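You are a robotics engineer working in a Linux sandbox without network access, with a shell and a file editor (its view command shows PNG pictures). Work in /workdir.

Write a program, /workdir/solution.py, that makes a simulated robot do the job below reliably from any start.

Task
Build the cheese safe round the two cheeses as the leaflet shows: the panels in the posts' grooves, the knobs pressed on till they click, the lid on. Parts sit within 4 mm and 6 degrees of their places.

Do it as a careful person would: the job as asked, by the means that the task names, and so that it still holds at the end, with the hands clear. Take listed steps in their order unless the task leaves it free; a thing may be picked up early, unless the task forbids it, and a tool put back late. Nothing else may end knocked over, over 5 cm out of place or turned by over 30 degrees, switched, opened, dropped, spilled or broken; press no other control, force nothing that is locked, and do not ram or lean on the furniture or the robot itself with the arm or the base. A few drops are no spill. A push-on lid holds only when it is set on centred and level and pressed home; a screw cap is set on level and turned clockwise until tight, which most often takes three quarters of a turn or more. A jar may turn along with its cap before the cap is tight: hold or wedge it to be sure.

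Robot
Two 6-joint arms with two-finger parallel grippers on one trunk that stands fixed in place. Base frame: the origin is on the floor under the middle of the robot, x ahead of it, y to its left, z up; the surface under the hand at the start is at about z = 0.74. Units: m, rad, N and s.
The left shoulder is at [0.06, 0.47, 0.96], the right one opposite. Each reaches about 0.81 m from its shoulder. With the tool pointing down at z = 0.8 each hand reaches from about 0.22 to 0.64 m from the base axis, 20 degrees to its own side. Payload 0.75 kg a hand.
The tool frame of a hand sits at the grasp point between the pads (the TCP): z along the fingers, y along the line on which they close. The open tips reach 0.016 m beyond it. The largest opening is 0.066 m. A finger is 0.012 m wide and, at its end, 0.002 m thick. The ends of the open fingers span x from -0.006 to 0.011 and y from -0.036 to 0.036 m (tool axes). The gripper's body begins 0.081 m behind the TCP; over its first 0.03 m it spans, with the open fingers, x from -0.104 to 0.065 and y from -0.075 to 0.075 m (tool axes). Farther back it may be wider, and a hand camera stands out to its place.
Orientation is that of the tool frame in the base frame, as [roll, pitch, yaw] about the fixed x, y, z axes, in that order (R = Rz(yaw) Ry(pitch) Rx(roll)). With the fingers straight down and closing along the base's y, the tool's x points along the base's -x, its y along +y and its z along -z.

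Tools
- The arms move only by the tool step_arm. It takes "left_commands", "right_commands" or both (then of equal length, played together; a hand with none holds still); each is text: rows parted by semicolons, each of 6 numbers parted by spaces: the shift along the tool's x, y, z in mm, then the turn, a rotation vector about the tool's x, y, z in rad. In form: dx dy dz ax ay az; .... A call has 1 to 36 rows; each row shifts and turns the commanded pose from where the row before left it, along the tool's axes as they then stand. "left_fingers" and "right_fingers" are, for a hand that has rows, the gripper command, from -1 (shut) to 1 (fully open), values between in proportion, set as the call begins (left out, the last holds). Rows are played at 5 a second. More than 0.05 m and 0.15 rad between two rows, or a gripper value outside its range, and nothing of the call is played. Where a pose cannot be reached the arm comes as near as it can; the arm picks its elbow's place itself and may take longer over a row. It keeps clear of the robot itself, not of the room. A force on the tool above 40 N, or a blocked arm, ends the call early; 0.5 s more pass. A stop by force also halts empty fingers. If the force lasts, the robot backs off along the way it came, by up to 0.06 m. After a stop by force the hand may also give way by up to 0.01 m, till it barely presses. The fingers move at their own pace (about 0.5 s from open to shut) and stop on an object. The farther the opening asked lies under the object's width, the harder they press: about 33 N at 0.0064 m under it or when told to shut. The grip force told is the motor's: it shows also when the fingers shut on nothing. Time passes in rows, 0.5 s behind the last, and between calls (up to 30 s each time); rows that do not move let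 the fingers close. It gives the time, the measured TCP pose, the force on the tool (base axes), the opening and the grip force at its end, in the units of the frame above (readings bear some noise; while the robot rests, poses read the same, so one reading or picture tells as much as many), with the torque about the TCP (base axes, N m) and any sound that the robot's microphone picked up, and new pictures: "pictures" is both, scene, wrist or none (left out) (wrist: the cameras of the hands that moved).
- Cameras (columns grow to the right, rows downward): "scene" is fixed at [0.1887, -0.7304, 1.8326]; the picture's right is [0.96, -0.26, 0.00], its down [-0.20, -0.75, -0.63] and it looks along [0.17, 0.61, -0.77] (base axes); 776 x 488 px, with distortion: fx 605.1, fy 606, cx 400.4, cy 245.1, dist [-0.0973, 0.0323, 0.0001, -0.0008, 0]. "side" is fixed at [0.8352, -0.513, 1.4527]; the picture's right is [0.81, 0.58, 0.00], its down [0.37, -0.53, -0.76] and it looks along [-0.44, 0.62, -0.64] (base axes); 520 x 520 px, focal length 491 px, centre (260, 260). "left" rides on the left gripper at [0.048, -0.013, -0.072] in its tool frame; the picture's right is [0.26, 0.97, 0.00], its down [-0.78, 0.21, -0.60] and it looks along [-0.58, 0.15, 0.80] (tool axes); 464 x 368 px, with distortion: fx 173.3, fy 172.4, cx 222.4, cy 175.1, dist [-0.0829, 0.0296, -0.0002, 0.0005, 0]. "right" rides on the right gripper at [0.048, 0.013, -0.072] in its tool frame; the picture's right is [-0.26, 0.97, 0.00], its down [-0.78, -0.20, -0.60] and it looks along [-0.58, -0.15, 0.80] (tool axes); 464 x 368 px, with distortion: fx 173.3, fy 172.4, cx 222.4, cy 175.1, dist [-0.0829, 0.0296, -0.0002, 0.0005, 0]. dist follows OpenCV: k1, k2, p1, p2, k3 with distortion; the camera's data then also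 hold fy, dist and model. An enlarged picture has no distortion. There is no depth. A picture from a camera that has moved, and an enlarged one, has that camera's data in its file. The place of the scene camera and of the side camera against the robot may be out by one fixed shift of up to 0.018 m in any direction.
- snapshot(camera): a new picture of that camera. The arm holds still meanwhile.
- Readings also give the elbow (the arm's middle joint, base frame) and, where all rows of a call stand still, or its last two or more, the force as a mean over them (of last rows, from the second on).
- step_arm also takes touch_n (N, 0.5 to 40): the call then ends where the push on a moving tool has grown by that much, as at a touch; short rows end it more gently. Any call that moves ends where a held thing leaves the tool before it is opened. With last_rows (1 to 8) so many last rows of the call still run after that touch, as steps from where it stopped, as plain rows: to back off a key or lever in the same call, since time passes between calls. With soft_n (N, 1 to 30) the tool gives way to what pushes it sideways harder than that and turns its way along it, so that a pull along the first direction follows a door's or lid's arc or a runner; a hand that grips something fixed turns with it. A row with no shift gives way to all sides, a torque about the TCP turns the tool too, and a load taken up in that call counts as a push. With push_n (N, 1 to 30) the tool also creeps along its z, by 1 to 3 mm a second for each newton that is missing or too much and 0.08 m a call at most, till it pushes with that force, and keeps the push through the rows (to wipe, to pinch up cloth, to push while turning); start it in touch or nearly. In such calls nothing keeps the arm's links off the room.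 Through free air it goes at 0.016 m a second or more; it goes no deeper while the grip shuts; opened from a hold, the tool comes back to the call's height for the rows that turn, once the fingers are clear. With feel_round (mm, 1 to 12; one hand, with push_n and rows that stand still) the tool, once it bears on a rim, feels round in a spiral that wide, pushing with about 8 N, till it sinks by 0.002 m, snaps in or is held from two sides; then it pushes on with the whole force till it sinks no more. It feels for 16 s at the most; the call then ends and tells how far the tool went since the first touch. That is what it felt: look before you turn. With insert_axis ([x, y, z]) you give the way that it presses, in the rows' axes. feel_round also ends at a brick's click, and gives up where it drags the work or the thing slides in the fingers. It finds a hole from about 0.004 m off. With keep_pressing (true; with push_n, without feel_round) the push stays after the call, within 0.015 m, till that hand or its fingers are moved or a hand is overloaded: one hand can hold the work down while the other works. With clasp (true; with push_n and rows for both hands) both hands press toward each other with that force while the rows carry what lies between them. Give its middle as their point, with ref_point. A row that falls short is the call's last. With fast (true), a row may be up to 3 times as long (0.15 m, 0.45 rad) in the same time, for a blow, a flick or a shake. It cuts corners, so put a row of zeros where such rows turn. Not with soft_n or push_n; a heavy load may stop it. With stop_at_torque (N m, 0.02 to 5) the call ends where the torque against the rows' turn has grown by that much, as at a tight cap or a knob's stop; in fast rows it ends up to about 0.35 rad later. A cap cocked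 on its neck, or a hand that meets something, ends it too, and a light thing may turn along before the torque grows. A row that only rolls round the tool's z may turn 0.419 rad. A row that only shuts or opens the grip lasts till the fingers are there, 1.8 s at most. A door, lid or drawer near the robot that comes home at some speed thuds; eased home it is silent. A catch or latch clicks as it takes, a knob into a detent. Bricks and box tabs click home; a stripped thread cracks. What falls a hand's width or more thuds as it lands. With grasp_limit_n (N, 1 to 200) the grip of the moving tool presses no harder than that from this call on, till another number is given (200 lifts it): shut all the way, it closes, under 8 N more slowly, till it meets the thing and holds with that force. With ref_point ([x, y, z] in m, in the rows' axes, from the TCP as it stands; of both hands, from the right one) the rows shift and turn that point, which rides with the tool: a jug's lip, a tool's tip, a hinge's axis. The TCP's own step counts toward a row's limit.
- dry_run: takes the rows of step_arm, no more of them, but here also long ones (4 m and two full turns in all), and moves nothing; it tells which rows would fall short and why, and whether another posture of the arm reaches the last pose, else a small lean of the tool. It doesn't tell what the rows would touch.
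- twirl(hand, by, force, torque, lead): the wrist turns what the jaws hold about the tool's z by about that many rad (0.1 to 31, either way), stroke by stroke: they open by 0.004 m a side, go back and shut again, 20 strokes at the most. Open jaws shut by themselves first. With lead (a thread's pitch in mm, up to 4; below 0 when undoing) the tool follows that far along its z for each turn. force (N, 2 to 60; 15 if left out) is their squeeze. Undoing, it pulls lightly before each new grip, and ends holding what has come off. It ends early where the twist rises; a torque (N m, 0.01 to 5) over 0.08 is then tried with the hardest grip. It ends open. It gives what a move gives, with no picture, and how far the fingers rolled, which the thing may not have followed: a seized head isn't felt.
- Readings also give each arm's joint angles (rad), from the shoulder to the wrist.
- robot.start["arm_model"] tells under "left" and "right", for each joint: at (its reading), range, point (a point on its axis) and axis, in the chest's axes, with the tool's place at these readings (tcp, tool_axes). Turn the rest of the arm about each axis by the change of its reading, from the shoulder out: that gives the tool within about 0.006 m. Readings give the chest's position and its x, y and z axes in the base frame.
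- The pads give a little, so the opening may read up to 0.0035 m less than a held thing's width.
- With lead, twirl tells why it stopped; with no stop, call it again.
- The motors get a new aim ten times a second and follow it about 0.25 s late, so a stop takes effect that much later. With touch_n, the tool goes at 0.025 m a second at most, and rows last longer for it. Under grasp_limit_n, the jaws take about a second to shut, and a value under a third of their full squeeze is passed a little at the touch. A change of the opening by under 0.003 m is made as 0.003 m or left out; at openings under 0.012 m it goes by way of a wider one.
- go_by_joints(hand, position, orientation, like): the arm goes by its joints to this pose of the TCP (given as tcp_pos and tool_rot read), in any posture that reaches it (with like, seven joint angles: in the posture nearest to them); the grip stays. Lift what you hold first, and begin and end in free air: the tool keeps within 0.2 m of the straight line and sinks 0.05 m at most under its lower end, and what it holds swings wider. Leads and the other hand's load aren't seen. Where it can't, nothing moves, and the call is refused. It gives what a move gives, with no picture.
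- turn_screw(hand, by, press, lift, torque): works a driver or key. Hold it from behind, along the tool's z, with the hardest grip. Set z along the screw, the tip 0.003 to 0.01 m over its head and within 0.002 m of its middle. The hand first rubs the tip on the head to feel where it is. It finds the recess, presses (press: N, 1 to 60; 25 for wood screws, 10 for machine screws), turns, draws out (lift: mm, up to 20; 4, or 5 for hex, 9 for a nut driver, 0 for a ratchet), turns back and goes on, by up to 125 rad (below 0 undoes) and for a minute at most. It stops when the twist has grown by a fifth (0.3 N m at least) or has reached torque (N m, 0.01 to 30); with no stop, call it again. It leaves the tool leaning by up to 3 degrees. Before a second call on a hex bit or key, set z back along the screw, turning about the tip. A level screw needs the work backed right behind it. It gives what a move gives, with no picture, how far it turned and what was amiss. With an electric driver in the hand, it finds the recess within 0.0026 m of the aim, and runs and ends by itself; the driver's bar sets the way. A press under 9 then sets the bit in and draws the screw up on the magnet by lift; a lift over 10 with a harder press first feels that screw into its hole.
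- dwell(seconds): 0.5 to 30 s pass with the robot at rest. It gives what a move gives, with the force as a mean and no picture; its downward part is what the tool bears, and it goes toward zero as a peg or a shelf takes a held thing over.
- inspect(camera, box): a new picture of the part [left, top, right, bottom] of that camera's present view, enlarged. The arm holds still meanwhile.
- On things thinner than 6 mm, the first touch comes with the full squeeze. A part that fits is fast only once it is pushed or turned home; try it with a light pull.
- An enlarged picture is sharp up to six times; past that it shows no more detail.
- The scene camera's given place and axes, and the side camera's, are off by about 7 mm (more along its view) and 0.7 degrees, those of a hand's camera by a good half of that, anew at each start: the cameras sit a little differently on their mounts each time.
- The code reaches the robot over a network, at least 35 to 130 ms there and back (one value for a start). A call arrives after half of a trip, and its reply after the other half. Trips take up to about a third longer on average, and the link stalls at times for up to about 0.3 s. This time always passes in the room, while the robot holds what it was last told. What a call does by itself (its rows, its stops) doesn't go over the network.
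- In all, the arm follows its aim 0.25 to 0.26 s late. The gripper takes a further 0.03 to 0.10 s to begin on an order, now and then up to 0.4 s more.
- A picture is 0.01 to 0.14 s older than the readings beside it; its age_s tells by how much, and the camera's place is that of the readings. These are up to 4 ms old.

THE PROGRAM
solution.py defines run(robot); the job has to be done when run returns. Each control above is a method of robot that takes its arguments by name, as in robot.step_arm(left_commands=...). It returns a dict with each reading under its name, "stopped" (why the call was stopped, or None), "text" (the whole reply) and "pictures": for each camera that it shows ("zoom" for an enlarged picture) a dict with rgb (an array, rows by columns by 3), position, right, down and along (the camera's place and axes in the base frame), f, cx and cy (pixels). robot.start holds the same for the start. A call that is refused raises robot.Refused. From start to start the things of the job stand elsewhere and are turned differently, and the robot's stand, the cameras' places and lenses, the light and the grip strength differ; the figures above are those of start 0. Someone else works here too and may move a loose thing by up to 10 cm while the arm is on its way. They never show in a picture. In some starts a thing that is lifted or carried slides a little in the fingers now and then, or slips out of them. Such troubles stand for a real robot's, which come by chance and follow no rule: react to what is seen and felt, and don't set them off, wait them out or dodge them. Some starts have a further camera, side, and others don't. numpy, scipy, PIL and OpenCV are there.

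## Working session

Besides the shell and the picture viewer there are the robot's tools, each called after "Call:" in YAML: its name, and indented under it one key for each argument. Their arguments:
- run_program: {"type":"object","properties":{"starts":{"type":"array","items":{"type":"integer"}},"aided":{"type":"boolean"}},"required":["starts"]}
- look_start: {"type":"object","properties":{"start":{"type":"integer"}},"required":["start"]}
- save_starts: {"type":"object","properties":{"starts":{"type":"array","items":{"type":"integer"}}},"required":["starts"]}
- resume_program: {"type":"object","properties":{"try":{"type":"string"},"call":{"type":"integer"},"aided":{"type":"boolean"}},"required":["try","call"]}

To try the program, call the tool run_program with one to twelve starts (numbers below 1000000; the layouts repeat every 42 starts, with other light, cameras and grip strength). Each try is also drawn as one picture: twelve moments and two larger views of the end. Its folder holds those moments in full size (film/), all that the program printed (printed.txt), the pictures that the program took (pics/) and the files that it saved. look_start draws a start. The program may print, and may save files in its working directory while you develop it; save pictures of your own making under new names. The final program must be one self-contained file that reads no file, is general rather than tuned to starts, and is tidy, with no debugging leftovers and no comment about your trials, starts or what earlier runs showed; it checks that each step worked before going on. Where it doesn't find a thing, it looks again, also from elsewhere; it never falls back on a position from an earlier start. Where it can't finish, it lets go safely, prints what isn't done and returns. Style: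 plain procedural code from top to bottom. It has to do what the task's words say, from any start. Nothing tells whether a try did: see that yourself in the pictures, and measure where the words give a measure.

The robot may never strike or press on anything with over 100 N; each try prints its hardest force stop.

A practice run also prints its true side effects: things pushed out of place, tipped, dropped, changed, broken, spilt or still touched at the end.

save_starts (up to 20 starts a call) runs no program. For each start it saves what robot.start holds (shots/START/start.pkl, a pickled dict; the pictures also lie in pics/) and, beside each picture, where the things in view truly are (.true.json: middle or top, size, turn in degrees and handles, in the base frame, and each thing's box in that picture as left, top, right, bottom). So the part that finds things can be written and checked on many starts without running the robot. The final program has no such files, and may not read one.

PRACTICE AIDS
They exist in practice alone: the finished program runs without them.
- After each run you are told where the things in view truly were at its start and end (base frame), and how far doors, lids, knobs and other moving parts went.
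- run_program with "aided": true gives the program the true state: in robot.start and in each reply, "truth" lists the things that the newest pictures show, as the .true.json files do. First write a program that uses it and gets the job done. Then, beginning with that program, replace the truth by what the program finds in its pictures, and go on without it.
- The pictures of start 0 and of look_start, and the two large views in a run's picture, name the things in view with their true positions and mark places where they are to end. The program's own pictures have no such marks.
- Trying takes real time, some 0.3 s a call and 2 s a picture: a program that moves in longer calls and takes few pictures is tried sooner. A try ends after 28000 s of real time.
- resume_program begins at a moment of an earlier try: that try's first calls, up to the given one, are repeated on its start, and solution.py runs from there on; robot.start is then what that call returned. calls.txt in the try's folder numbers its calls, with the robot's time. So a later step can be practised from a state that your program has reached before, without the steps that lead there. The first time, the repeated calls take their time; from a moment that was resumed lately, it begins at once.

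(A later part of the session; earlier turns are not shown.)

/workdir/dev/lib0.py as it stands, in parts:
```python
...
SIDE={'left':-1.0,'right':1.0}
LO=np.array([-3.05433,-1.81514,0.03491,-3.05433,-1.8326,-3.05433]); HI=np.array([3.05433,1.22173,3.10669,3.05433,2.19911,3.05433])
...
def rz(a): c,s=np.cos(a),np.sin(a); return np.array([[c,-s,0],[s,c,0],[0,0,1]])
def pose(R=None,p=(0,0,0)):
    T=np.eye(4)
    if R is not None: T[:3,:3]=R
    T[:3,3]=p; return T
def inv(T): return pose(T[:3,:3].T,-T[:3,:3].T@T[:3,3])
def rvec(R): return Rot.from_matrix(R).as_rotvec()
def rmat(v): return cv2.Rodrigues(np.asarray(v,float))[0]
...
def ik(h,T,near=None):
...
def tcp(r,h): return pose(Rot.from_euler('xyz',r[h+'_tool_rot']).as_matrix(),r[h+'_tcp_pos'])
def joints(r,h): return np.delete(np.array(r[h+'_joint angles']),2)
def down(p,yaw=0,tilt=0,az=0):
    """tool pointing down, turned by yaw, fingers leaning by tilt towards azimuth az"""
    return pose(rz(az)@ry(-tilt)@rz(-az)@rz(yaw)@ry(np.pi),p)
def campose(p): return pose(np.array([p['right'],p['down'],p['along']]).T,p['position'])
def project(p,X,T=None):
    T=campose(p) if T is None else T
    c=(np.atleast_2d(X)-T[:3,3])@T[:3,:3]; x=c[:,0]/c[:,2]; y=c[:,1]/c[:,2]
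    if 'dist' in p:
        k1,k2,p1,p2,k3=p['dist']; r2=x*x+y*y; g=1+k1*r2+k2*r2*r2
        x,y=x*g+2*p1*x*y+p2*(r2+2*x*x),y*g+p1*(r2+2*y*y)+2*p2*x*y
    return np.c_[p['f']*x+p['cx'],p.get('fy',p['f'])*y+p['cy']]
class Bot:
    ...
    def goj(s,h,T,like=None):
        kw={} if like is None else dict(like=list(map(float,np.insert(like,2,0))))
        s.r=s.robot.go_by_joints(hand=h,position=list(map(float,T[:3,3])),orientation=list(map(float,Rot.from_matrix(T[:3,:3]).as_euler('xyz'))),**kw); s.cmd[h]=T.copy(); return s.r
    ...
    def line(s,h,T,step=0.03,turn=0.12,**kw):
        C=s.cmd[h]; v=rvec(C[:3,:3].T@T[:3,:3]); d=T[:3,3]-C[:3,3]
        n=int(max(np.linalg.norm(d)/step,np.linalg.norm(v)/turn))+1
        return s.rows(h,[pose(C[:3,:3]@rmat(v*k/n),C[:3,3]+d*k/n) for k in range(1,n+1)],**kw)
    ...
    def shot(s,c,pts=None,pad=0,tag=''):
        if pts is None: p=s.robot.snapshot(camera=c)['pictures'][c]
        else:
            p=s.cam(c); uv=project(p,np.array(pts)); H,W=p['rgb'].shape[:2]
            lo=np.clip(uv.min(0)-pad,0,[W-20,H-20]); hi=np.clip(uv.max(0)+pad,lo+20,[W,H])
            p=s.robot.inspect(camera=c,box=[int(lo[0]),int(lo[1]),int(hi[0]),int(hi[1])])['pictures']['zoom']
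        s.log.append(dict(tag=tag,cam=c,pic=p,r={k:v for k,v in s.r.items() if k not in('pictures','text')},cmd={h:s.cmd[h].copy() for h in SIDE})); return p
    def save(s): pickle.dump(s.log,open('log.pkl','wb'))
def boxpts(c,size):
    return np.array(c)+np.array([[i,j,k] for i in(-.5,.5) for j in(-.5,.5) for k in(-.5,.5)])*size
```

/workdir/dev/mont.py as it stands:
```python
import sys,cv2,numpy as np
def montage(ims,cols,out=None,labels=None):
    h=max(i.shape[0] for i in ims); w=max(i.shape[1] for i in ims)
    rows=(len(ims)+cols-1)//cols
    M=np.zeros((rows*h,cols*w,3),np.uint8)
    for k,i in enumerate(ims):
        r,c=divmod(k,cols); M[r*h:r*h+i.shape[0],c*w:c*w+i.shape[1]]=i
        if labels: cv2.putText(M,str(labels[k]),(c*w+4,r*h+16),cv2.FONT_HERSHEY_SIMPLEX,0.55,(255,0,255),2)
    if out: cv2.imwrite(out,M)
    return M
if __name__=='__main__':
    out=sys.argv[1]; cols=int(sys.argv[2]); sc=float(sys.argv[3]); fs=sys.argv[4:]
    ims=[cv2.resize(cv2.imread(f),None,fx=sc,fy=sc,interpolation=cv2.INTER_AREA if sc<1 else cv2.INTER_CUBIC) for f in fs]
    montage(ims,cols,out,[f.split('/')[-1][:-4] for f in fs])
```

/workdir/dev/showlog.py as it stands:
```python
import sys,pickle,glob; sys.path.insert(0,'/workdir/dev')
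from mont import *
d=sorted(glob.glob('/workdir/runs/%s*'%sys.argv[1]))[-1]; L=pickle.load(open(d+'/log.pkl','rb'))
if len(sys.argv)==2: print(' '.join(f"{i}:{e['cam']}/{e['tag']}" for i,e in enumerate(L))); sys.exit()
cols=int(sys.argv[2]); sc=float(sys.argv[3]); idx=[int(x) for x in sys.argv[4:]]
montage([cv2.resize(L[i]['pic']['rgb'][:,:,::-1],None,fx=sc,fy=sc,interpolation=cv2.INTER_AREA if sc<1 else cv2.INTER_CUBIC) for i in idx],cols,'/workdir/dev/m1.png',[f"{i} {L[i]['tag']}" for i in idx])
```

View /workdir/dev/m1.png

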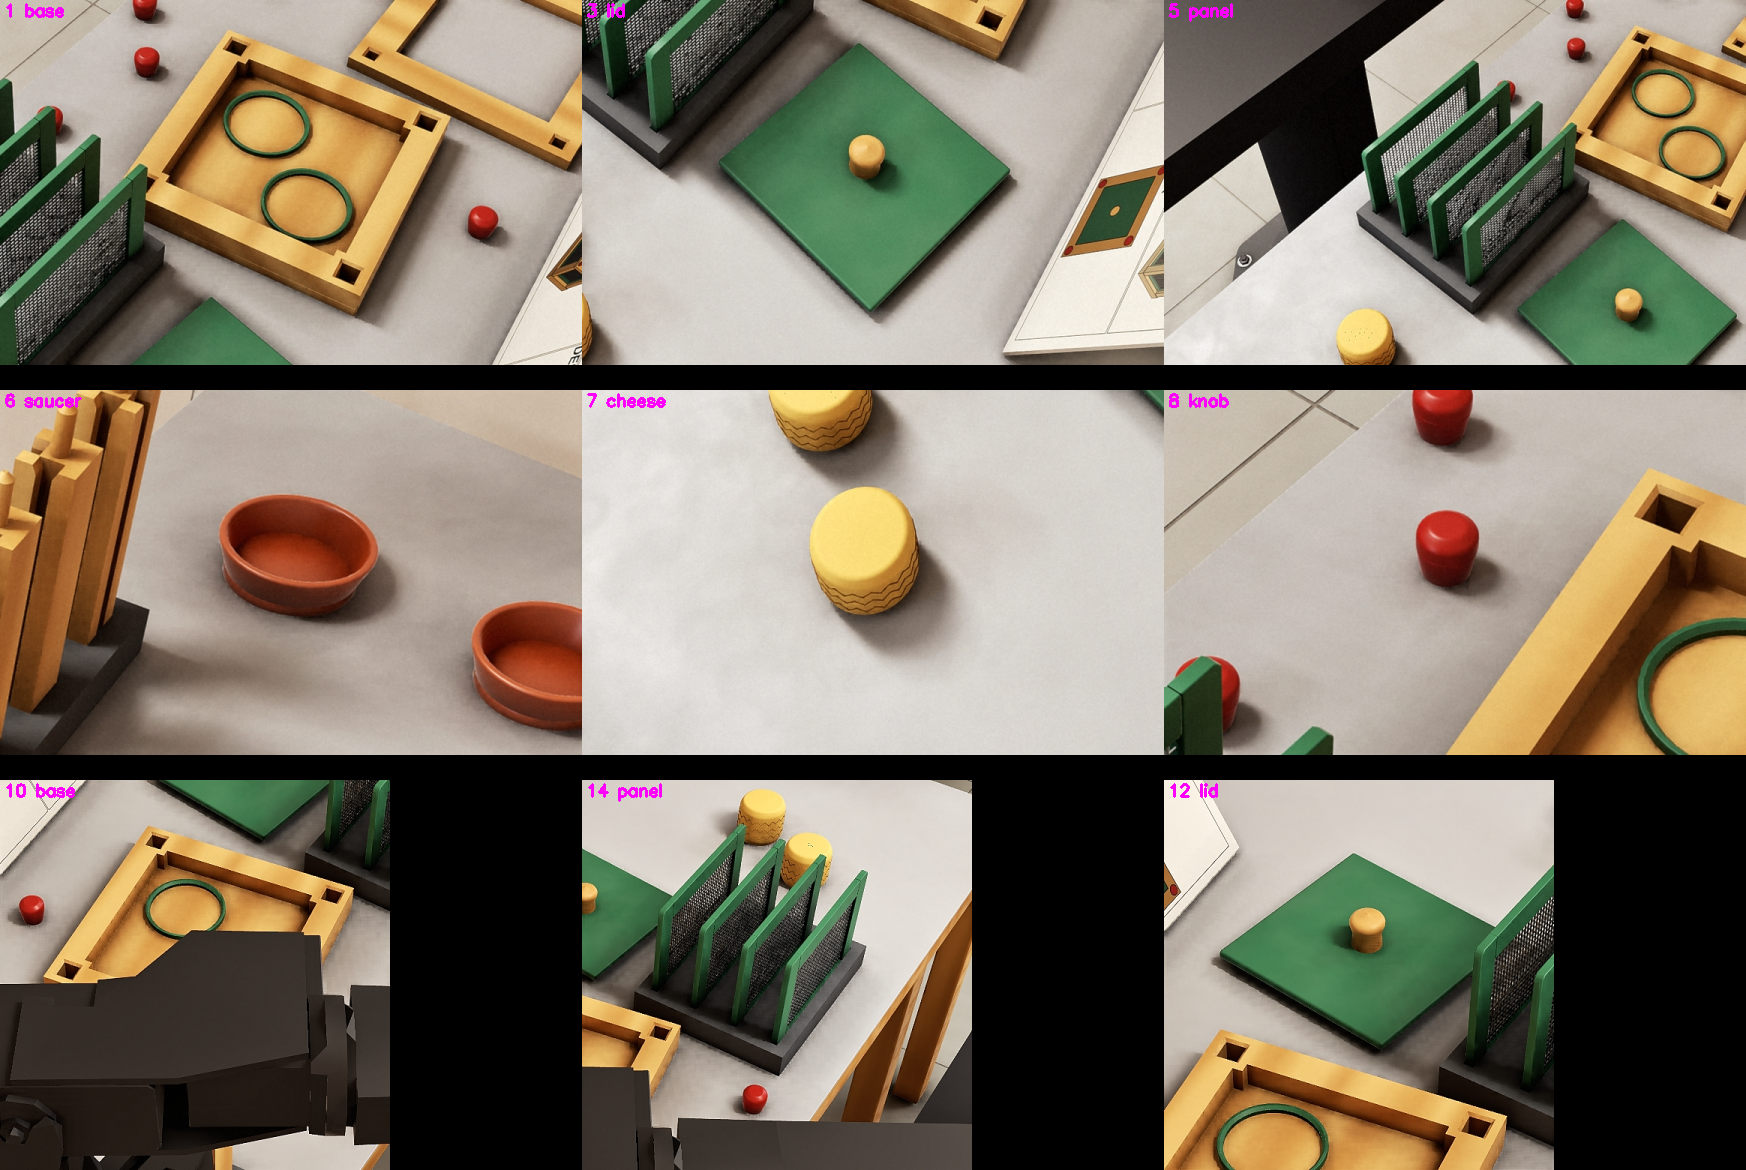

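```bash
cd /workdir; cat > solution.py <<'EOF'
import sys; sys.path.insert(0,'/workdir/dev')
from lib0 import *
def run(robot):
    b=Bot(robot); tr=robot.start['truth']; rng=np.random.default_rng(1)
    get=lambda n:[t for t in tr if n in t['name']]
    park={'right':down([0.2,-0.4,1.05]),'left':down([0.2,0.62,1.05])}
    for h in SIDE: b.line(h,park[h])
    base=np.array(get('base')[0]['centre']); b.log.append(dict(tag='truth',cam='',truth=tr))
    for c in ('scene','side'): b.shot(c,boxpts(base,[.2,.2,.03]),14,tag='base')
    for h in SIDE:
        Ctool=inv(tcp(robot.start,h))@campose(robot.start['pictures'][h]); n=0; cand=[]
        while len(cand)<36:
            p=base+[rng.uniform(-.28,.12),rng.uniform(-.3,.3),0]; p[2]=rng.uniform(0.96,1.06)
            T=down(p,rng.uniform(-3.14,3.14),rng.uniform(0,0.9),rng.uniform(-3.14,3.14)); q=ik(h,T)
            if q is None or q[2]<0.45 or abs(q[4])<0.3 or abs(q[3])>1.5 or p[0]>0.6 or np.any(q<LO+.1) or np.any(q>HI-.1): continue
            if (p-0.2*T[:3,2])[0]>0.6: continue
            cam=dict(b.cams[h]); uv=project(cam,boxpts(base,[.2,.2,.0]),T@Ctool); u0=project(cam,base,T@Ctool)[0]
            if (inv(T@Ctool)@np.r_[base,1])[2]<0.1 or uv[:,1].min()<0 or uv[:,0].min()<20 or uv[:,0].max()>444 or u0[1]>105: continue
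            cand.append((T,q))
        q0=joints(b.r,h)
        while cand:
            k=int(np.argmin([np.abs(q-q0).sum() for T,q in cand])); T,q=cand.pop(k)
            try: b.goj(h,T,q)
            except robot.Refused as e: print('refused',e); continue
            b.line(h,T); q0=q
            b.shot(h,boxpts(base,[.2,.2,.03]),14,tag='base')
        b.goj(h,park[h],ik(h,park[h]))
    b.save()
EOF
```

```text
(no output)
```

Call:
run_program:
  starts: [2,5,14]
  aided: true

```text
start 2: the program ran to its end; ended at 176 s after 222 calls; force stops 0; side effects: none; picture: runs/006_start2/film.png
truly, at the start (base frame, m): cheese safe base middle [0.494, 0.146, 0.754], turned -80.0 degrees; grooved corner post middle [0.332, 0.519, 0.823], turned -84.0 degrees; grooved corner post middle [0.338, 0.463, 0.823], turned -174.0 degrees; grooved corner post middle [0.344, 0.407, 0.823], turned -174.0 degrees; grooved corner post middle [0.35, 0.352, 0.823], turned 6.0 degrees; gauze panel middle [0.332, -0.078, 0.802], turned -90.0 degrees; gauze panel middle [0.374, -0.078, 0.802], turned -90.0 degrees; gauze panel middle [0.416, -0.078, 0.802], turned -90.0 degrees; gauze panel middle [0.458, -0.078, 0.802], turned -90.0 degrees; small clay saucer middle [0.377, 0.639, 0.75], turned -161.0 degrees; small hard cheese middle [0.425, -0.257, 0.762], turned -100.0 degrees; small clay saucer middle [0.502, 0.639, 0.75], turned -176.0 degrees; small hard cheese middle [0.501, -0.3, 0.762], turned -16.0 degrees; top frame middle [0.562, 0.388, 0.746], turned 4.0 degrees; green safe lid middle [0.586, -0.077, 0.758], turned -7.0 degrees; red corner knob middle [0.338, 0.164, 0.751], turned -149.0 degrees
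truly, at the end (base frame, m): cheese safe base middle [0.494, 0.146, 0.754], turned -80.0 degrees; grooved corner post middle [0.332, 0.519, 0.823], turned -84.0 degrees; grooved corner post middle [0.338, 0.463, 0.823], turned -174.0 degrees; grooved corner post middle [0.344, 0.407, 0.823], turned -174.0 degrees; grooved corner post middle [0.35, 0.352, 0.823], turned 6.0 degrees; gauze panel middle [0.332, -0.078, 0.802], turned -90.0 degrees; gauze panel middle [0.374, -0.078, 0.802], turned -90.0 degrees; gauze panel middle [0.416, -0.078, 0.802], turned -90.0 degrees; gauze panel middle [0.458, -0.078, 0.802], turned -90.0 degrees; small clay saucer middle [0.377, 0.639, 0.75], turned -161.0 degrees; small hard cheese middle [0.425, -0.257, 0.762], turned -100.0 degrees; small clay saucer middle [0.502, 0.639, 0.75], turned -176.0 degrees; small hard cheese middle [0.501, -0.3, 0.762], turned -16.0 degrees; top frame middle [0.562, 0.388, 0.746], turned 4.0 degrees; green safe lid middle [0.586, -0.077, 0.758], turned -7.0 degrees; red corner knob middle [0.338, 0.164, 0.751], turned -149.0 degrees

start 5: the program ran to its end; ended at 184 s after 222 calls; force stops 0; side effects: none; picture: runs/006_start5/film.png
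truly, at the start (base frame, m): cheese safe base middle [0.44, 0.05, 0.754], turned -90.0 degrees; grooved corner post middle [0.335, 0.382, 0.823], turned -96.0 degrees; grooved corner post middle [0.329, 0.326, 0.823], turned 174.0 degrees; grooved corner post middle [0.323, 0.271, 0.823], turned 174.0 degrees; grooved corner post middle [0.317, 0.215, 0.823], turned -6.0 degrees; gauze panel middle [0.278, -0.166, 0.802], turned -90.0 degrees; gauze panel middle [0.32, -0.165, 0.802], turned -90.0 degrees; gauze panel middle [0.362, -0.165, 0.802], turned -90.0 degrees; gauze panel middle [0.404, -0.165, 0.802], turned -90.0 degrees; small clay saucer middle [0.293, 0.484, 0.75], turned -83.0 degrees; small hard cheese middle [0.343, -0.451, 0.762], turned -128.0 degrees; small clay saucer middle [0.455, 0.507, 0.75], turned 29.0 degrees; small hard cheese middle [0.314, -0.328, 0.762], turned 105.0 degrees; top frame middle [0.537, 0.325, 0.746], turned -87.0 degrees; green safe lid middle [0.578, -0.289, 0.758], turned 169.0 degrees; red corner knob middle [0.627, 0.109, 0.751], turned 167.0 degrees
truly, at the end (base frame, m): cheese safe base middle [0.44, 0.05, 0.754], turned -90.0 degrees; grooved corner post middle [0.335, 0.382, 0.823], turned -96.0 degrees; grooved corner post middle [0.329, 0.326, 0.823], turned 174.0 degrees; grooved corner post middle [0.323, 0.271, 0.823], turned 174.0 degrees; grooved corner post middle [0.317, 0.215, 0.823], turned -6.0 degrees; gauze panel middle [0.278, -0.166, 0.802], turned -90.0 degrees; gauze panel middle [0.32, -0.165, 0.802], turned -90.0 degrees; gauze panel middle [0.362, -0.165, 0.802], turned -90.0 degrees; gauze panel middle [0.404, -0.165, 0.802], turned -90.0 degrees; small clay saucer middle [0.293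, 0.484, 0.75], turned -83.0 degrees; small hard cheese middle [0.343, -0.451, 0.762], turned -128.0 degrees; small clay saucer middle [0.455, 0.507, 0.75], turned 29.0 degrees; small hard cheese middle [0.314, -0.328, 0.762], turned 105.0 degrees; top frame middle [0.537, 0.325, 0.746], turned -87.0 degrees; green safe lid middle [0.578, -0.289, 0.758], turned 169.0 degrees; red corner knob middle [0.627, 0.109, 0.751], turned 167.0 degrees

start 14: the program ran to its end; ended at 179 s after 222 calls; force stops 0; side effects: none; picture: runs/006_start14/film.png
truly, at the start (base frame, m): cheese safe base middle [0.498, 0.003, 0.754], turned -91.0 degrees; grooved corner post middle [0.334, 0.363, 0.823], turned -92.0 degrees; grooved corner post middle [0.332, 0.307, 0.823], turned 178.0 degrees; grooved corner post middle [0.33, 0.251, 0.823], turned 178.0 degrees; grooved corner post middle [0.328, 0.196, 0.823], turned -2.0 degrees; gauze panel middle [0.324, -0.222, 0.802], turned -94.0 degrees; gauze panel middle [0.366, -0.225, 0.802], turned -94.0 degrees; gauze panel middle [0.408, -0.228, 0.802], turned -94.0 degrees; gauze panel middle [0.45, -0.231, 0.802], turned -94.0 degrees; small clay saucer middle [0.424, 0.543, 0.75], turned 3.0 degrees; small hard cheese middle [0.604, -0.446, 0.762], turned -116.0 degrees; small clay saucer middle [0.537, 0.461, 0.75], turned 119.0 degrees; small hard cheese middle [0.405, -0.406, 0.762], turned 40.0 degrees; top frame middle [0.545, 0.246, 0.746], turned 5.0 degrees; green safe lid middle [0.587, -0.252, 0.758], turned -112.0 degrees; red corner knob middle [0.35, 0.049, 0.751], turned 99.0 degrees
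truly, at the end (base frame, m): cheese safe base middle [0.498, 0.003, 0.754], turned -91.0 degrees; grooved corner post middle [0.334, 0.363, 0.823], turned -92.0 degrees; grooved corner post middle [0.332, 0.307, 0.823], turned 178.0 degrees; grooved corner post middle [0.33, 0.251, 0.823], turned 178.0 degrees; grooved corner post middle [0.328, 0.196, 0.823], turned -2.0 degrees; gauze panel middle [0.324, -0.222, 0.802], turned -94.0 degrees; gauze panel middle [0.366, -0.225, 0.802], turned -94.0 degrees; gauze panel middle [0.408, -0.228, 0.802], turned -94.0 degrees; gauze panel middle [0.45, -0.231, 0.802], turned -94.0 degrees; small clay saucer middle [0.424, 0.543, 0.75], turned 3.0 degrees; small hard cheese middle [0.604, -0.446, 0.762], turned -116.0 degrees; small clay saucer middle [0.537, 0.461, 0.75], turned 119.0 degrees; small hard cheese middle [0.405, -0.406, 0.762], turned 40.0 degrees; top frame middle [0.545, 0.246, 0.746], turned 5.0 degrees; green safe lid middle [0.587, -0.252, 0.758], turned -112.0 degrees; red corner knob middle [0.35, 0.049, 0.751], turned 99.0 degrees
```

```bash
cd /workdir; ls runs; python3 dev/showlog.py 006 6 0.6 3 6 9 12 15 18 21 24 27 30 33 36 42 48 54 60 66 72
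```

```text
003_start1
004_start7
005_start2
006_start14
006_start2
006_start5
```

View /workdir/dev/m1.png

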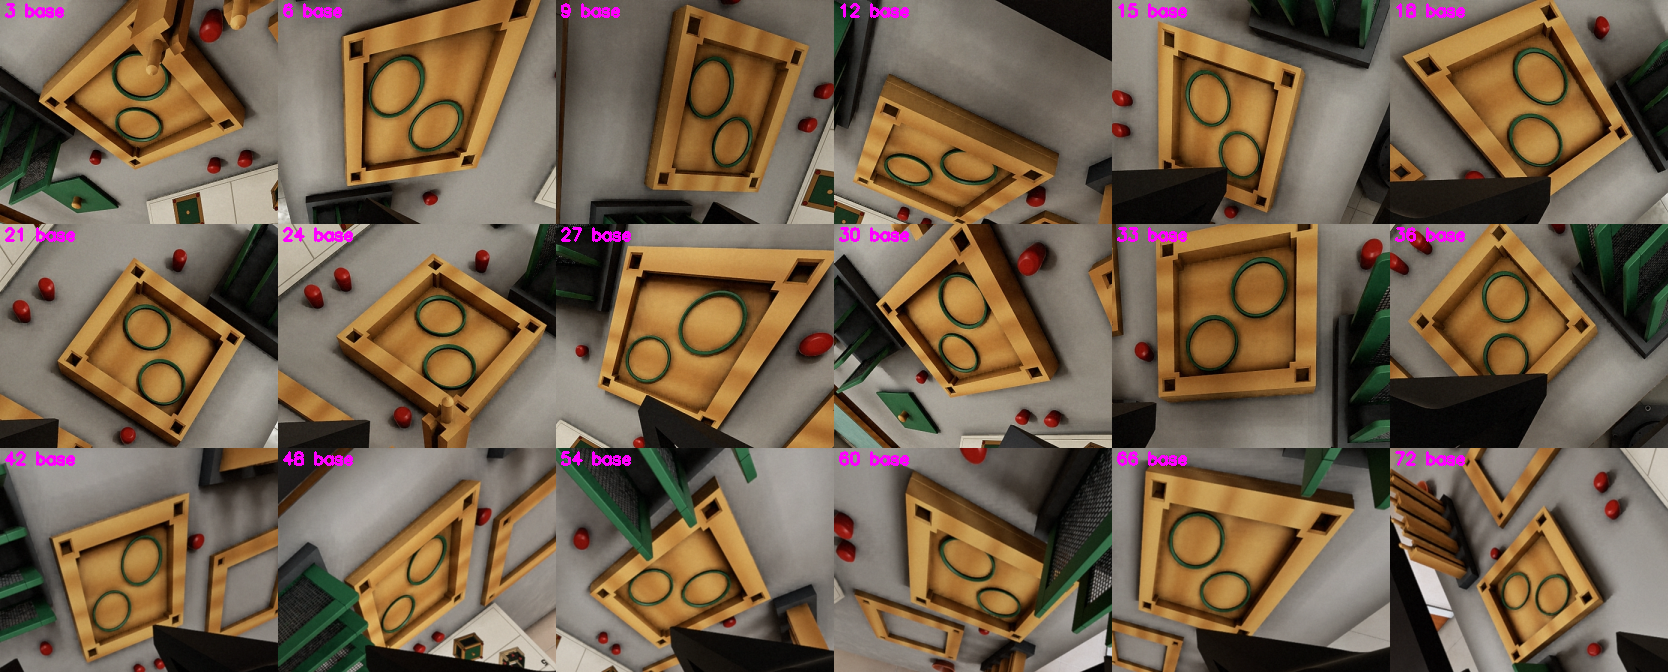

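```bash
cd /workdir
cat > dev/vis0.py <<'EOF'
import sys; sys.path.insert(0,'/workdir/dev')
from lib0 import *
from scipy.spatial import ConvexHull
from scipy.optimize import least_squares
def square(hx,z,c=(0,0),hy=None):
    hy=hx if hy is None else hy
    return np.array([[c[0]+hx,c[1]-hy,z],[c[0]+hx,c[1]+hy,z],[c[0]-hx,c[1]+hy,z],[c[0]-hx,c[1]-hy,z]],float)
def circle(r,z,c=(0,0),n=40):
    a=np.arange(n)*2*np.pi/n; return np.c_[c[0]+r*np.cos(a),c[1]+r*np.sin(a),np.full(n,z)]
def unit(v): return v/np.maximum(np.linalg.norm(v,axis=-1,keepdims=True),1e-12)
def loft(loops,first=(0,0,-1),last=(0,0,1)):
    """edges (p0,p1,n1,n2) of the skin through the loops; counter-clockwise loops going up give an outer wall"""
    L=np.array(loops,float); N=np.roll(L,-1,1); n=L.shape[1]
    F=unit(np.cross(N[1:]-L[:-1],L[1:]-N[:-1]))
    C=np.concatenate([np.tile(first,(1,n,1)),F,np.tile(last,(1,n,1))])
    a=np.stack([L,N,C[:-1],C[1:]],2).reshape(-1,4,3)
    b=np.stack([L[:-1],L[1:],F,np.roll(F,1,1)],2).reshape(-1,4,3)
    return np.concatenate([a,b])
def hull(pts):
    e=ConvexHull(np.concatenate(pts) if isinstance(pts,list) else pts).equations
    return e[np.unique(np.round(e,5),axis=0,return_index=True)[1]]
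def box(lo,hi): return hull(boxpts((np.array(lo)+hi)/2,np.array(hi)-lo))
def xf(T,X): return X@T[:3,:3].T+T[:3,3]
def hidden(X,eye,solids,slack=0.0004):
    out=np.zeros(len(X),bool)
    for S in solids:
        a=X@S[:,:3].T+S[:,3]+slack; b=S[:,:3]@eye+S[:,3]+slack
        with np.errstate(divide='ignore',invalid='ignore'): t=a/(a-b)
        t0=np.where(a>0,np.where(b>0,2,t),0).max(1); t1=np.where((a<=0)&(b>0),t,1).min(1)
        out|=t0<t1
    return out
def pix(p,c):
    return project(p,c,np.eye(4))
def samples(part,p,M,gap=5,others=()):
    """visible edge points of the part; M: part->camera. returns points, tangents (part frame), edge index"""
    E=part['edges']; eye=inv(M)[:3,3]; v=unit(eye-(E[:,0]+E[:,1])/2)
    f1=(E[:,2]*v).sum(1); f2=(E[:,3]*v).sum(1); sharp=(E[:,2]*E[:,3]).sum(1)<0.85
    on=np.flatnonzero((f1*f2<0)|(sharp&(f1>0)&(f2>0)))
    a,b=xf(M,E[on,0]),xf(M,E[on,1]); ok=(a[:,2]>0.01)&(b[:,2]>0.01); on,a,b=on[ok],a[ok],b[ok]
    ln=np.minimum(np.linalg.norm(a[:,:2]/a[:,2:]-b[:,:2]/b[:,2:],axis=1)*p['f']/gap,400)
    cum=np.r_[0,np.cumsum(ln)]; s=np.arange(0.5,cum[-1]); k=np.searchsorted(cum,s)-1; t=((s-cum[k])/ln[k])[:,None]; k=on[k]
    X=E[k,0]*(1-t)+E[k,1]*t; D=unit(E[k,1]-E[k,0]); uv=pix(p,xf(M,X)); H,W=p['rgb'].shape[:2]
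    ok=(uv[:,0]>3)&(uv[:,0]<W-4)&(uv[:,1]>3)&(uv[:,1]<H-4)
    ok[ok]&=~hidden(X[ok],eye,part['solids'])
    for o,Mo in others:
        ok[ok]&=~hidden(xf(inv(Mo)@M,X[ok]),inv(Mo)[:3,3],o['solids'])
    return X[ok],D[ok],k[ok]
def feat(p):
    if 'feat' not in p:
        g=cv2.GaussianBlur(p['rgb'].astype(np.float32),(0,0),0.7); l=np.sqrt(g+4); m=l.mean(2,keepdims=True)
        p['feat']=(m+2.0*(l-m)).astype(np.float32)
    return p['feat']
def find_edges(p,uv,nrm,reach,K=4):
    s=np.arange(-int(reach)-2,int(reach)+2.1,0.5); F=feat(p); prof=0
    for o in (-1.5,0,1.5):
        g=(uv[:,None]+nrm[:,None]*s[None,:,None]+o*nrm[:,None,::-1]*[1,-1]).astype(np.float32)
        prof=prof+cv2.remap(F,g[...,0],g[...,1],cv2.INTER_LINEAR,borderMode=cv2.BORDER_REPLICATE)/3
    G=np.linalg.norm(prof[:,2:]-prof[:,:-2],axis=2); s=s[2:-2]
    a,b,c=G[:,:-2],G[:,1:-1],G[:,2:]; pk=np.where((b>a)&(b>=c)&(b>0.15),b,0)
    i=np.argsort(-pk,1)[:,:K]; tk=lambda A:np.take_along_axis(A,i,1)
    off=s[i]+0.25*(tk(a)-tk(c))/np.minimum(tk(a)-2*tk(b)+tk(c),-1e-6)*(tk(pk)>0)
    return off,tk(pk)
def normals(p,M,X,D):
    uv=pix(p,xf(M,X)); t=unit(pix(p,xf(M,X+D*1e-4))-uv); return uv,t[:,::-1]*[1,-1]
def step6(x): return pose(rmat(x[3:]),x[:3])
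def jac(p,M,X,nrm):
    c=xf(M,X); g=np.c_[nrm,-(nrm*c[:,:2]).sum(1)/c[:,2]]*p['f']/c[:,2:]@M[:3,:3]
    return np.c_[g,np.cross(X,g)]
def fit(part,p,M,sig=(10,6,4,2.5,1.5,1,0.7,0.7),prior=(0.02,0.1),others=(),gap=5):
    M0=M
    for s in sig:
        X,D,k=samples(part,p,M,gap,others); uv,n=normals(p,M,X,D); off,st=find_edges(p,uv,n,3*s+1); J=jac(p,M,X,n); x=np.zeros(6)
        P=np.diag(1/np.repeat(prior,3)**2); Dm=inv(M0)@M; e=np.r_[Dm[:3,3],rvec(Dm[:3,:3])]
        for _ in range(5):
            r=off-(J@x)[:,None]; w=np.minimum(st,1.0)*np.exp(-0.5*(r/s)**2); w=w/(w.sum(1,keepdims=True)+0.1)
            W=w.sum(1); H=J.T@(J*W[:,None])/s**2; x=np.linalg.solve(H+P,J.T@(w*off).sum(1)/s**2-P@e)
        M=M@step6(x)
    r=off-(J@x)[:,None]; j=w.argmax(1); rr=r[np.arange(len(r)),j]; good=W>0.5
    return M,dict(frac=good.mean(),n=good.sum(),rms=np.sqrt(np.mean(rr[good]**2)),H=H,X=X,k=k,r=rr,good=good,uv=uv+n*(rr+J@x)[:,None],nrm=n,D=D)
def draw(p,items,sc=1,img=None):
    im=cv2.resize(p['rgb'][:,:,::-1],None,fx=sc,fy=sc,interpolation=cv2.INTER_CUBIC).copy() if img is None else img
    for part,M in items:
        X,D,k=samples(part,p,M,4/sc,[(o,Mo) for o,Mo in items if Mo is not M])
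        for u in (pix(p,xf(M,X))+.5)*sc-.5: cv2.circle(im,(int(round(u[0]*16)),int(round(u[1]*16))),10,(255,255,0),-1,cv2.LINE_AA,4)
    return im
def rectify(p,M,z,x0,x1,y0,y1,res):
    xs,ys=np.meshgrid(np.arange(x0,x1,res),np.arange(y1,y0,-res)); uv=pix(p,xf(M,np.c_[xs.ravel(),ys.ravel(),np.full(xs.size,z)])).astype(np.float32).reshape(*xs.shape,2)
    return cv2.remap(p['rgb'][:,:,::-1].copy(),uv[...,0],uv[...,1],cv2.INTER_CUBIC)
def coarse(part,p,M,mask):
    """turn the camera so that the part's outline overlaps the mask best"""
    H,W=mask.shape; uv=pix(p,xf(M,part['edges'][:,0])); m=np.zeros((H,W),np.float32); cv2.fillConvexPoly(m,cv2.convexHull(uv.astype(np.int32)),1)
    m=cv2.resize(m,None,fx=.25,fy=.25,interpolation=cv2.INTER_AREA); m=m-0.5*cv2.dilate(m,np.ones((9,9)))
    k=cv2.resize(mask.astype(np.float32),None,fx=.25,fy=.25,interpolation=cv2.INTER_AREA)*2-1; R=int(p['f']*0.12/4)
    sc=cv2.matchTemplate(np.pad(k,R),m,cv2.TM_CCORR); j,i=np.unravel_index(sc.argmax(),sc.shape); d=np.array([i-R,j-R])*4.
    c=M[:3,3]; c2=c/c[2]+np.r_[d/p['f'],0]; ax=np.cross(unit(c),unit(c2)); return pose(rmat(ax))@M
def woodmask(p):
    h=cv2.cvtColor(p['rgb'],cv2.COLOR_RGB2HSV); return (h[...,0]>8)&(h[...,0]<26)&(h[...,1]>115)&(h[...,2]>40)
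CORN=[(1,1),(-1,1),(-1,-1),(1,-1)]
def base_part(c=0.082,a1=0.0095,a0=0.0075,ch=0.003,w=0.072,blk=0.066,fl=0.010,rc=(0.028,0.028),ri=0.031,ro=0.035,rh=0.003,rings=True,h=0.028,o=0.1):
    E=[loft([square(o,0),square(o,h)])]; S=[box([-o,-o,0],[o,o,fl])]
    inner=lambda z:np.array([rz(k*np.pi/2)@v for k in range(4) for v in ([w,-blk,z],[w,blk,z],[blk,blk,z])])
    E.append(loft([inner(h),inner(fl)],(0,0,1),(0,0,1)))
    for k in range(4):
        T=pose(rz(k*np.pi/2)); q=xf(T,np.array([c,c,0]))
        E.append(loft([square(a1,h,q),square(a0,h-ch,q)],(0,0,1),(0,0,1))[:4])
        for lo,hi in (([w,-blk,0],[o,blk,h]),([blk,blk,0],[o,o,h-0.0001])): S.append(hull(xf(T,boxpts((np.array(lo)+hi)/2,np.array(hi)-lo))))
    if rings:
        for g in (1,-1):
            q=np.array(rc)*g; E.append(loft([circle(ro,fl,q),circle(ro,fl+rh,q),circle(ri,fl+rh,q),circle(ri,fl,q)],(0,0,1),(0,0,1)))
    return dict(edges=np.concatenate(E),solids=S)
def truthpose(t): return pose(rz(np.radians(t['yaw'])),[t['centre'][0],t['centre'][1],t['foot_top_z'][0]])
EOF
cat > dev/t1.py <<'EOF'
from vis0 import *
from mont import montage
L=pickle.load(open('/workdir/runs/006_start2/log.pkl','rb')); B=truthpose(L[0]['truth'][0])
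part=dict(edges=loft([square(.1,0),square(.1,.028)]),solids=[box([-.1,-.1,0],[.1,.1,.028])])
ims=[];rs=[];rs2=[]
for e in L[1:13]:
    p=e['pic']; M=inv(campose(p))@B; M1=coarse(part,p,M,woodmask(p)); M2,i=fit(part,p,M1)
    print(e['cam'],round(i['frac'],2),round(i['rms'],2),np.round(np.degrees(rvec((M2@inv(M))[:3,:3])),1))
    ims.append(cv2.resize(draw(p,[(part,M2)]),(464,374)))
    if i['frac']>0.8: rs.append(rectify(p,M2,0.028,-.11,.11,-.11,.11,0.00025))
montage(ims[:8],4,'/workdir/dev/m1.png'); cv2.imwrite('/workdir/dev/m2.png',np.median(rs,0).astype(np.uint8))
EOF
cd dev; python3 t1.py
```

```text
scene 0.96 0.41 [ 0.1 -0.2  0.7]
side 0.83 0.33 [0.3 0.2 0.1]
left 0.99 0.54 [-3.7  2.5 -3.1]
left 1.0 0.57 [-4.   1.2 -2.8]
left 0.96 0.44 [-3.6  1.9 -2.4]
left 0.8 0.55 [ 6.1 12.1  3.3]
left 0.98 0.57 [-3.1  1.7 -3.4]
left 0.91 0.5 [-2.3  0.8 -5. ]
left 0.95 0.45 [-1.9  1.8 -4.7]
left 0.87 0.62 [-2.2 -1.6 -5.2]
left 0.89 0.4 [-1.4 -2.1 -5.8]
left 0.5 0.59 [  9.5 -12.2   2.2]
```

View /workdir/dev/m2.png

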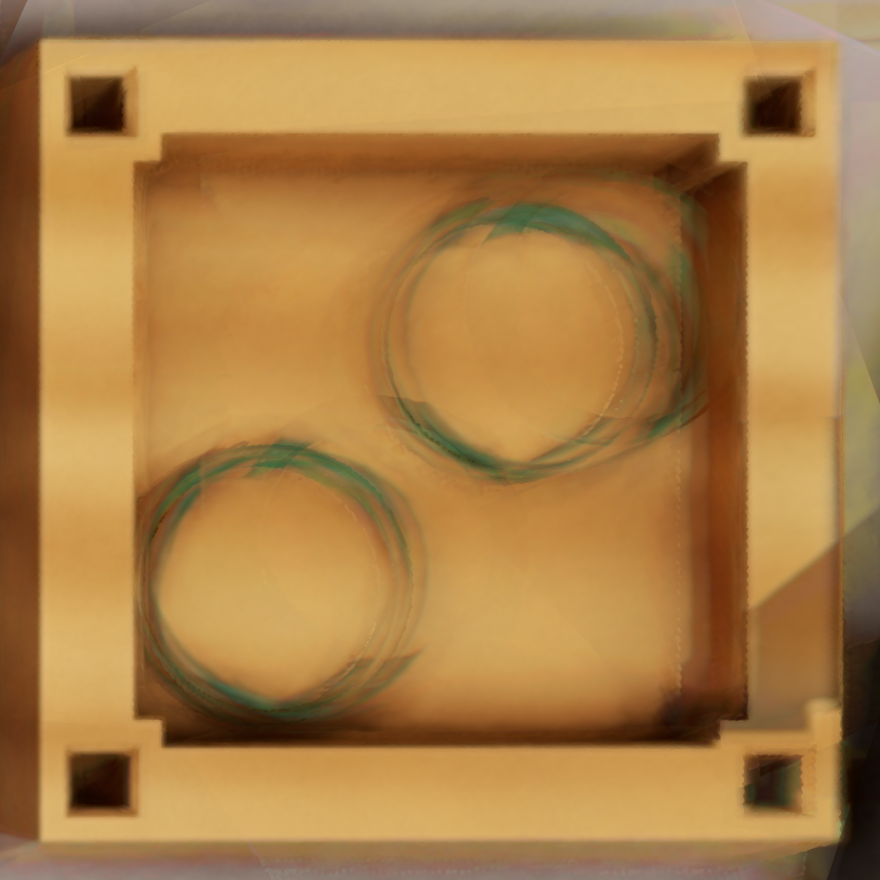

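```bash
cd /workdir/dev; cat >> vis0.py <<'EOF'
def fit_dims(maker,dims,views,free,sig=(2,1.2,0.8,0.6),prior=(0.02,0.1),dprior=0.003):
    """views: list of [pic, M]; refines the poses and the named dimensions together"""
    dims=dict(dims)
    for s in sig:
        part=maker(**dims); A=np.eye(len(free))/dprior**2; g=np.zeros(len(free))
        alt=[maker(**{**dims,f:dims[f]+1e-5})['edges'] for f in free]; E=part['edges']; st=[]
        for v in views:
            p=v[0]; v[1],i=fit(part,p,v[1],sig=(s,s),prior=prior,gap=3); M=v[1]; ok=i['good']; X,k,n,r=i['X'][ok],i['k'][ok],i['nrm'][ok],i['r'][ok]
            J=jac(p,M,X,n); t=(np.linalg.norm(X-E[k,0],axis=1)/np.linalg.norm(E[k,1]-E[k,0],axis=1))[:,None]
            K=np.array([((a[k,0]*(1-t)+a[k,1]*t-X)*J[:,:3]).sum(1)/1e-5 for a in alt]).T
            Hi=np.linalg.inv(J.T@J+np.diag(1/np.repeat(prior,3)**2)); Kp=K-J@Hi@(J.T@K)
            A+=K.T@Kp; g+=Kp.T@r; st.append((i['frac'],i['rms']))
        d=np.linalg.solve(A,g)
        for f,x in zip(free,d): dims[f]+=x
    print(np.round(np.mean(st,0),2),{f:(round(dims[f]*1000,2),round(float(s)*1000,2)) for f,s in zip(free,np.sqrt(np.diag(np.linalg.inv(A))))})
    return dims
EOF
cat > t2.py <<'EOF'
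from vis0 import *
from mont import montage
def mk(rcx,rcy,**k): return base_part(rc=(rcx,rcy),**k)
D=dict(c=.0845,a1=.0095,a0=.0075,ch=.002,w=.0765,blk=.0695,fl=.012,rcx=.028,rcy=.028,ri=.030,ro=.034,rh=.003,h=.028)
L=pickle.load(open('/workdir/runs/006_start2/log.pkl','rb')); B=truthpose(L[0]['truth'][0])
part=mk(**D,rings=False); V=[]
for e in L[1:40]:
    p=e['pic']; M=inv(campose(p))@B; M1=coarse(part,p,M,woodmask(p)); M2,i=fit(part,p,M1)
    if i['frac']>0.8: V.append([p,M2])
print(len(V))
D=fit_dims(mk,D,V,['c','a1','w','blk','fl','rcx','rcy','ri','ro','rh','h'],sig=(4,3,2,1.2,0.8,0.6,0.6))
montage([cv2.resize(draw(p,[(mk(**D),M)],2),(928,748)) for p,M in V[3:20:9]],2,'/workdir/dev/m1.png')
EOF
time python3 t2.py
```

```text
27
[0.81 0.5 ] {'c': (np.float64(85.45), 0.02), 'a1': (np.float64(7.85), 0.02), 'w': (np.float64(76.46), 0.01), 'blk': (np.float64(69.52), 0.02), 'fl': (np.float64(9.27), 0.04), 'rcx': (np.float64(29.36), 0.01), 'rcy': (np.float64(29.17), 0.01), 'ri': (np.float64(32.79), 0.01), 'ro': (np.float64(33.42), 0.01), 'rh': (np.float64(0.56), 0.03), 'h': (np.float64(26.51), 0.03)}
real	0m5.690s
user	0m5.613s
sys	0m0.176s
```

View /workdir/dev/m1.png

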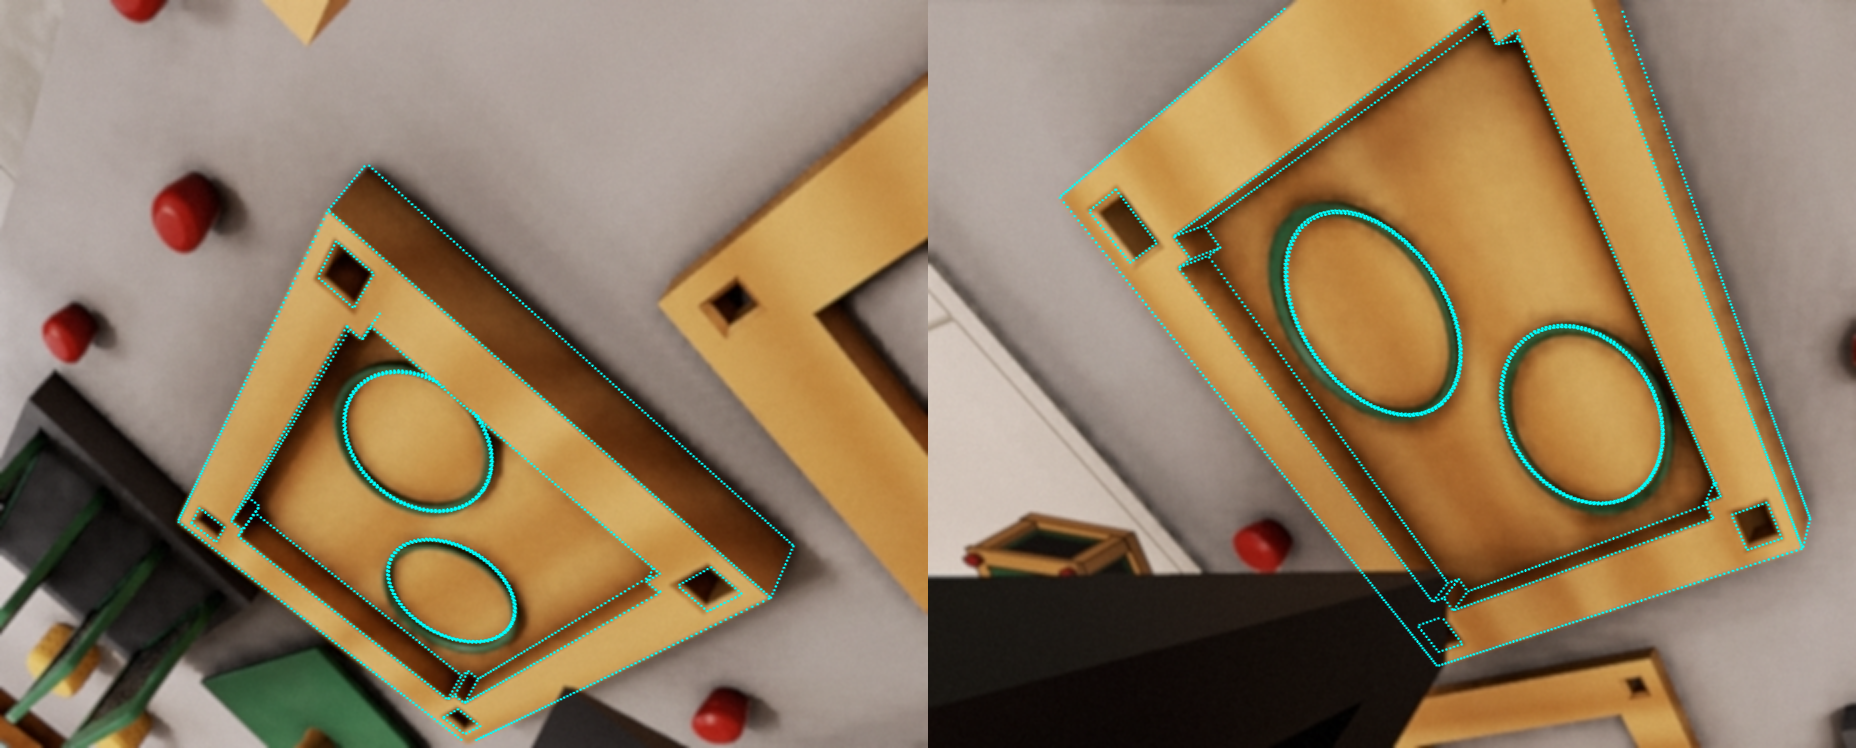

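```bash
cd /workdir/dev; cat > t3.py <<'EOF'
from vis0 import *
def mk(rcx,rcy,**k): return base_part(rc=(rcx,rcy),**k)
D=dict(c=.085,a1=.0085,a0=.0075,ch=.002,w=.0765,blk=.0695,fl=.010,rcx=.0293,rcy=.0293,ri=.0325,ro=.0365,rh=.004,h=.028)
out={}
for s in (2,5,14):
    L=pickle.load(open(f'/workdir/runs/006_start{s}/log.pkl','rb')); B=truthpose(L[0]['truth'][0])
    part=mk(**D); V=[]; corr={}
    for e in L[1:]:
        p=e['pic']; M=inv(campose(p))@B; best=None
        starts=[coarse(part,p,M,woodmask(p))]+[coarse(part,p,c@M,woodmask(p)) for c in corr.get(e['cam'],[])[-2:]]
        for M1 in starts:
            M2,i=fit(part,p,M1,prior=(0.01,0.05))
            if best is None or i['frac']>best[1]['frac']: best=(M2,i)
        M2,i=best
        if i['frac']>0.62 and np.linalg.norm(rvec((M2@inv(M))[:3,:3]))<0.16: V.append([p,M2,e]); corr.setdefault(e['cam'],[]).append(M2@inv(M))
    print(s,len(V))
    D2=fit_dims(mk,D,V,['c','a1','w','blk','fl','rcx','rcy','ri','ro','rh','h'],sig=(1.2,0.8,0.6,0.6))
    out[s]=dict(B=B,obs=[])
    for p,M,e in V:
        M,i=fit(mk(**D2),p,M,sig=(1,.7,.7)); out[s]['obs'].append(dict(cam=e['cam'],r=e['r'],cmd=e['cmd'],C=campose(p),M=M,H=i['H'],frac=i['frac']))
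pickle.dump(out,open('cal.pkl','wb'))
for s in out:
  for h in SIDE:
    E=[]
    for o in out[s]['obs']:
        if o['cam']==h:
            T=tcp(o['r'],h); Ct=inv(T)@o['C']; Tt=out[s]['B']@inv(o['M'])@inv(Ct); E.append(np.r_[(Tt-T)[:3,3]*1000,np.degrees(rvec(T[:3,:3].T@Tt[:3,:3]))])
    print(s,h,len(E),np.round(np.mean(E,0),1),np.round(np.std(E,0),1))
EOF
time python3 t3.py 2>&1 | sed 's/np.float64//g'
```

```text
2 74
[0.77 0.48] {'c': ((84.87), 0.01), 'a1': ((8.98), 0.01), 'w': ((76.54), 0.01), 'blk': ((69.62), 0.01), 'fl': ((9.03), 0.02), 'rcx': ((29.43), 0.01), 'rcy': ((29.54), 0.01), 'ri': ((33.09), 0.01), 'ro': ((36.65), 0.01), 'rh': ((3.55), 0.02), 'h': ((26.63), 0.02)}
5 72
[0.8  0.47] {'c': ((84.9), 0.01), 'a1': ((9.06), 0.01), 'w': ((76.69), 0.01), 'blk': ((69.76), 0.01), 'fl': ((8.9), 0.02), 'rcx': ((29.44), 0.01), 'rcy': ((29.56), 0.01), 'ri': ((33.04), 0.01), 'ro': ((36.6), 0.01), 'rh': ((3.69), 0.02), 'h': ((26.78), 0.02)}
14 72
[0.78 0.48] {'c': ((84.95), 0.01), 'a1': ((8.96), 0.01), 'w': ((76.51), 0.01), 'blk': ((69.62), 0.01), 'fl': ((8.9), 0.02), 'rcx': ((29.45), 0.01), 'rcy': ((29.62), 0.01), 'ri': ((33.06), 0.01), 'ro': ((36.64), 0.01), 'rh': ((3.56), 0.02), 'h': ((26.59), 0.02)}
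2 left 36 [ 1.1 -2.8 -7.6 -0.3 -0.2  3.7] [7.  5.2 6.6 2.  2.8 1.1]
2 right 36 [ 3.2 -2.5 -4.5  0.2  0.5  0.9] [3.6 2.5 2.3 1.9 1.6 0.3]
5 left 36 [-4.4 -1.4 -0.1  0.2 -0.1 -3.6] [6.7 4.6 6.8 2.8 3.8 1.3]
5 right 35 [-3.8 -8.7  9.8 -0.5 -0.9  1.6] [9.  6.9 5.3 2.3 2.5 1. ]
14 left 36 [ 1.8  6.7  1.2 -0.4  0.2  2.7] [4.3 4.6 2.6 2.7 2.1 0.2]
14 right 35 [-4.6  6.9 -3.9  0.7  0.3  3.9] [3.5 5.5 5.7 1.9 2.3 1. ]
real	0m55.884s
user	0m56.638s
sys	0m0.616s
```

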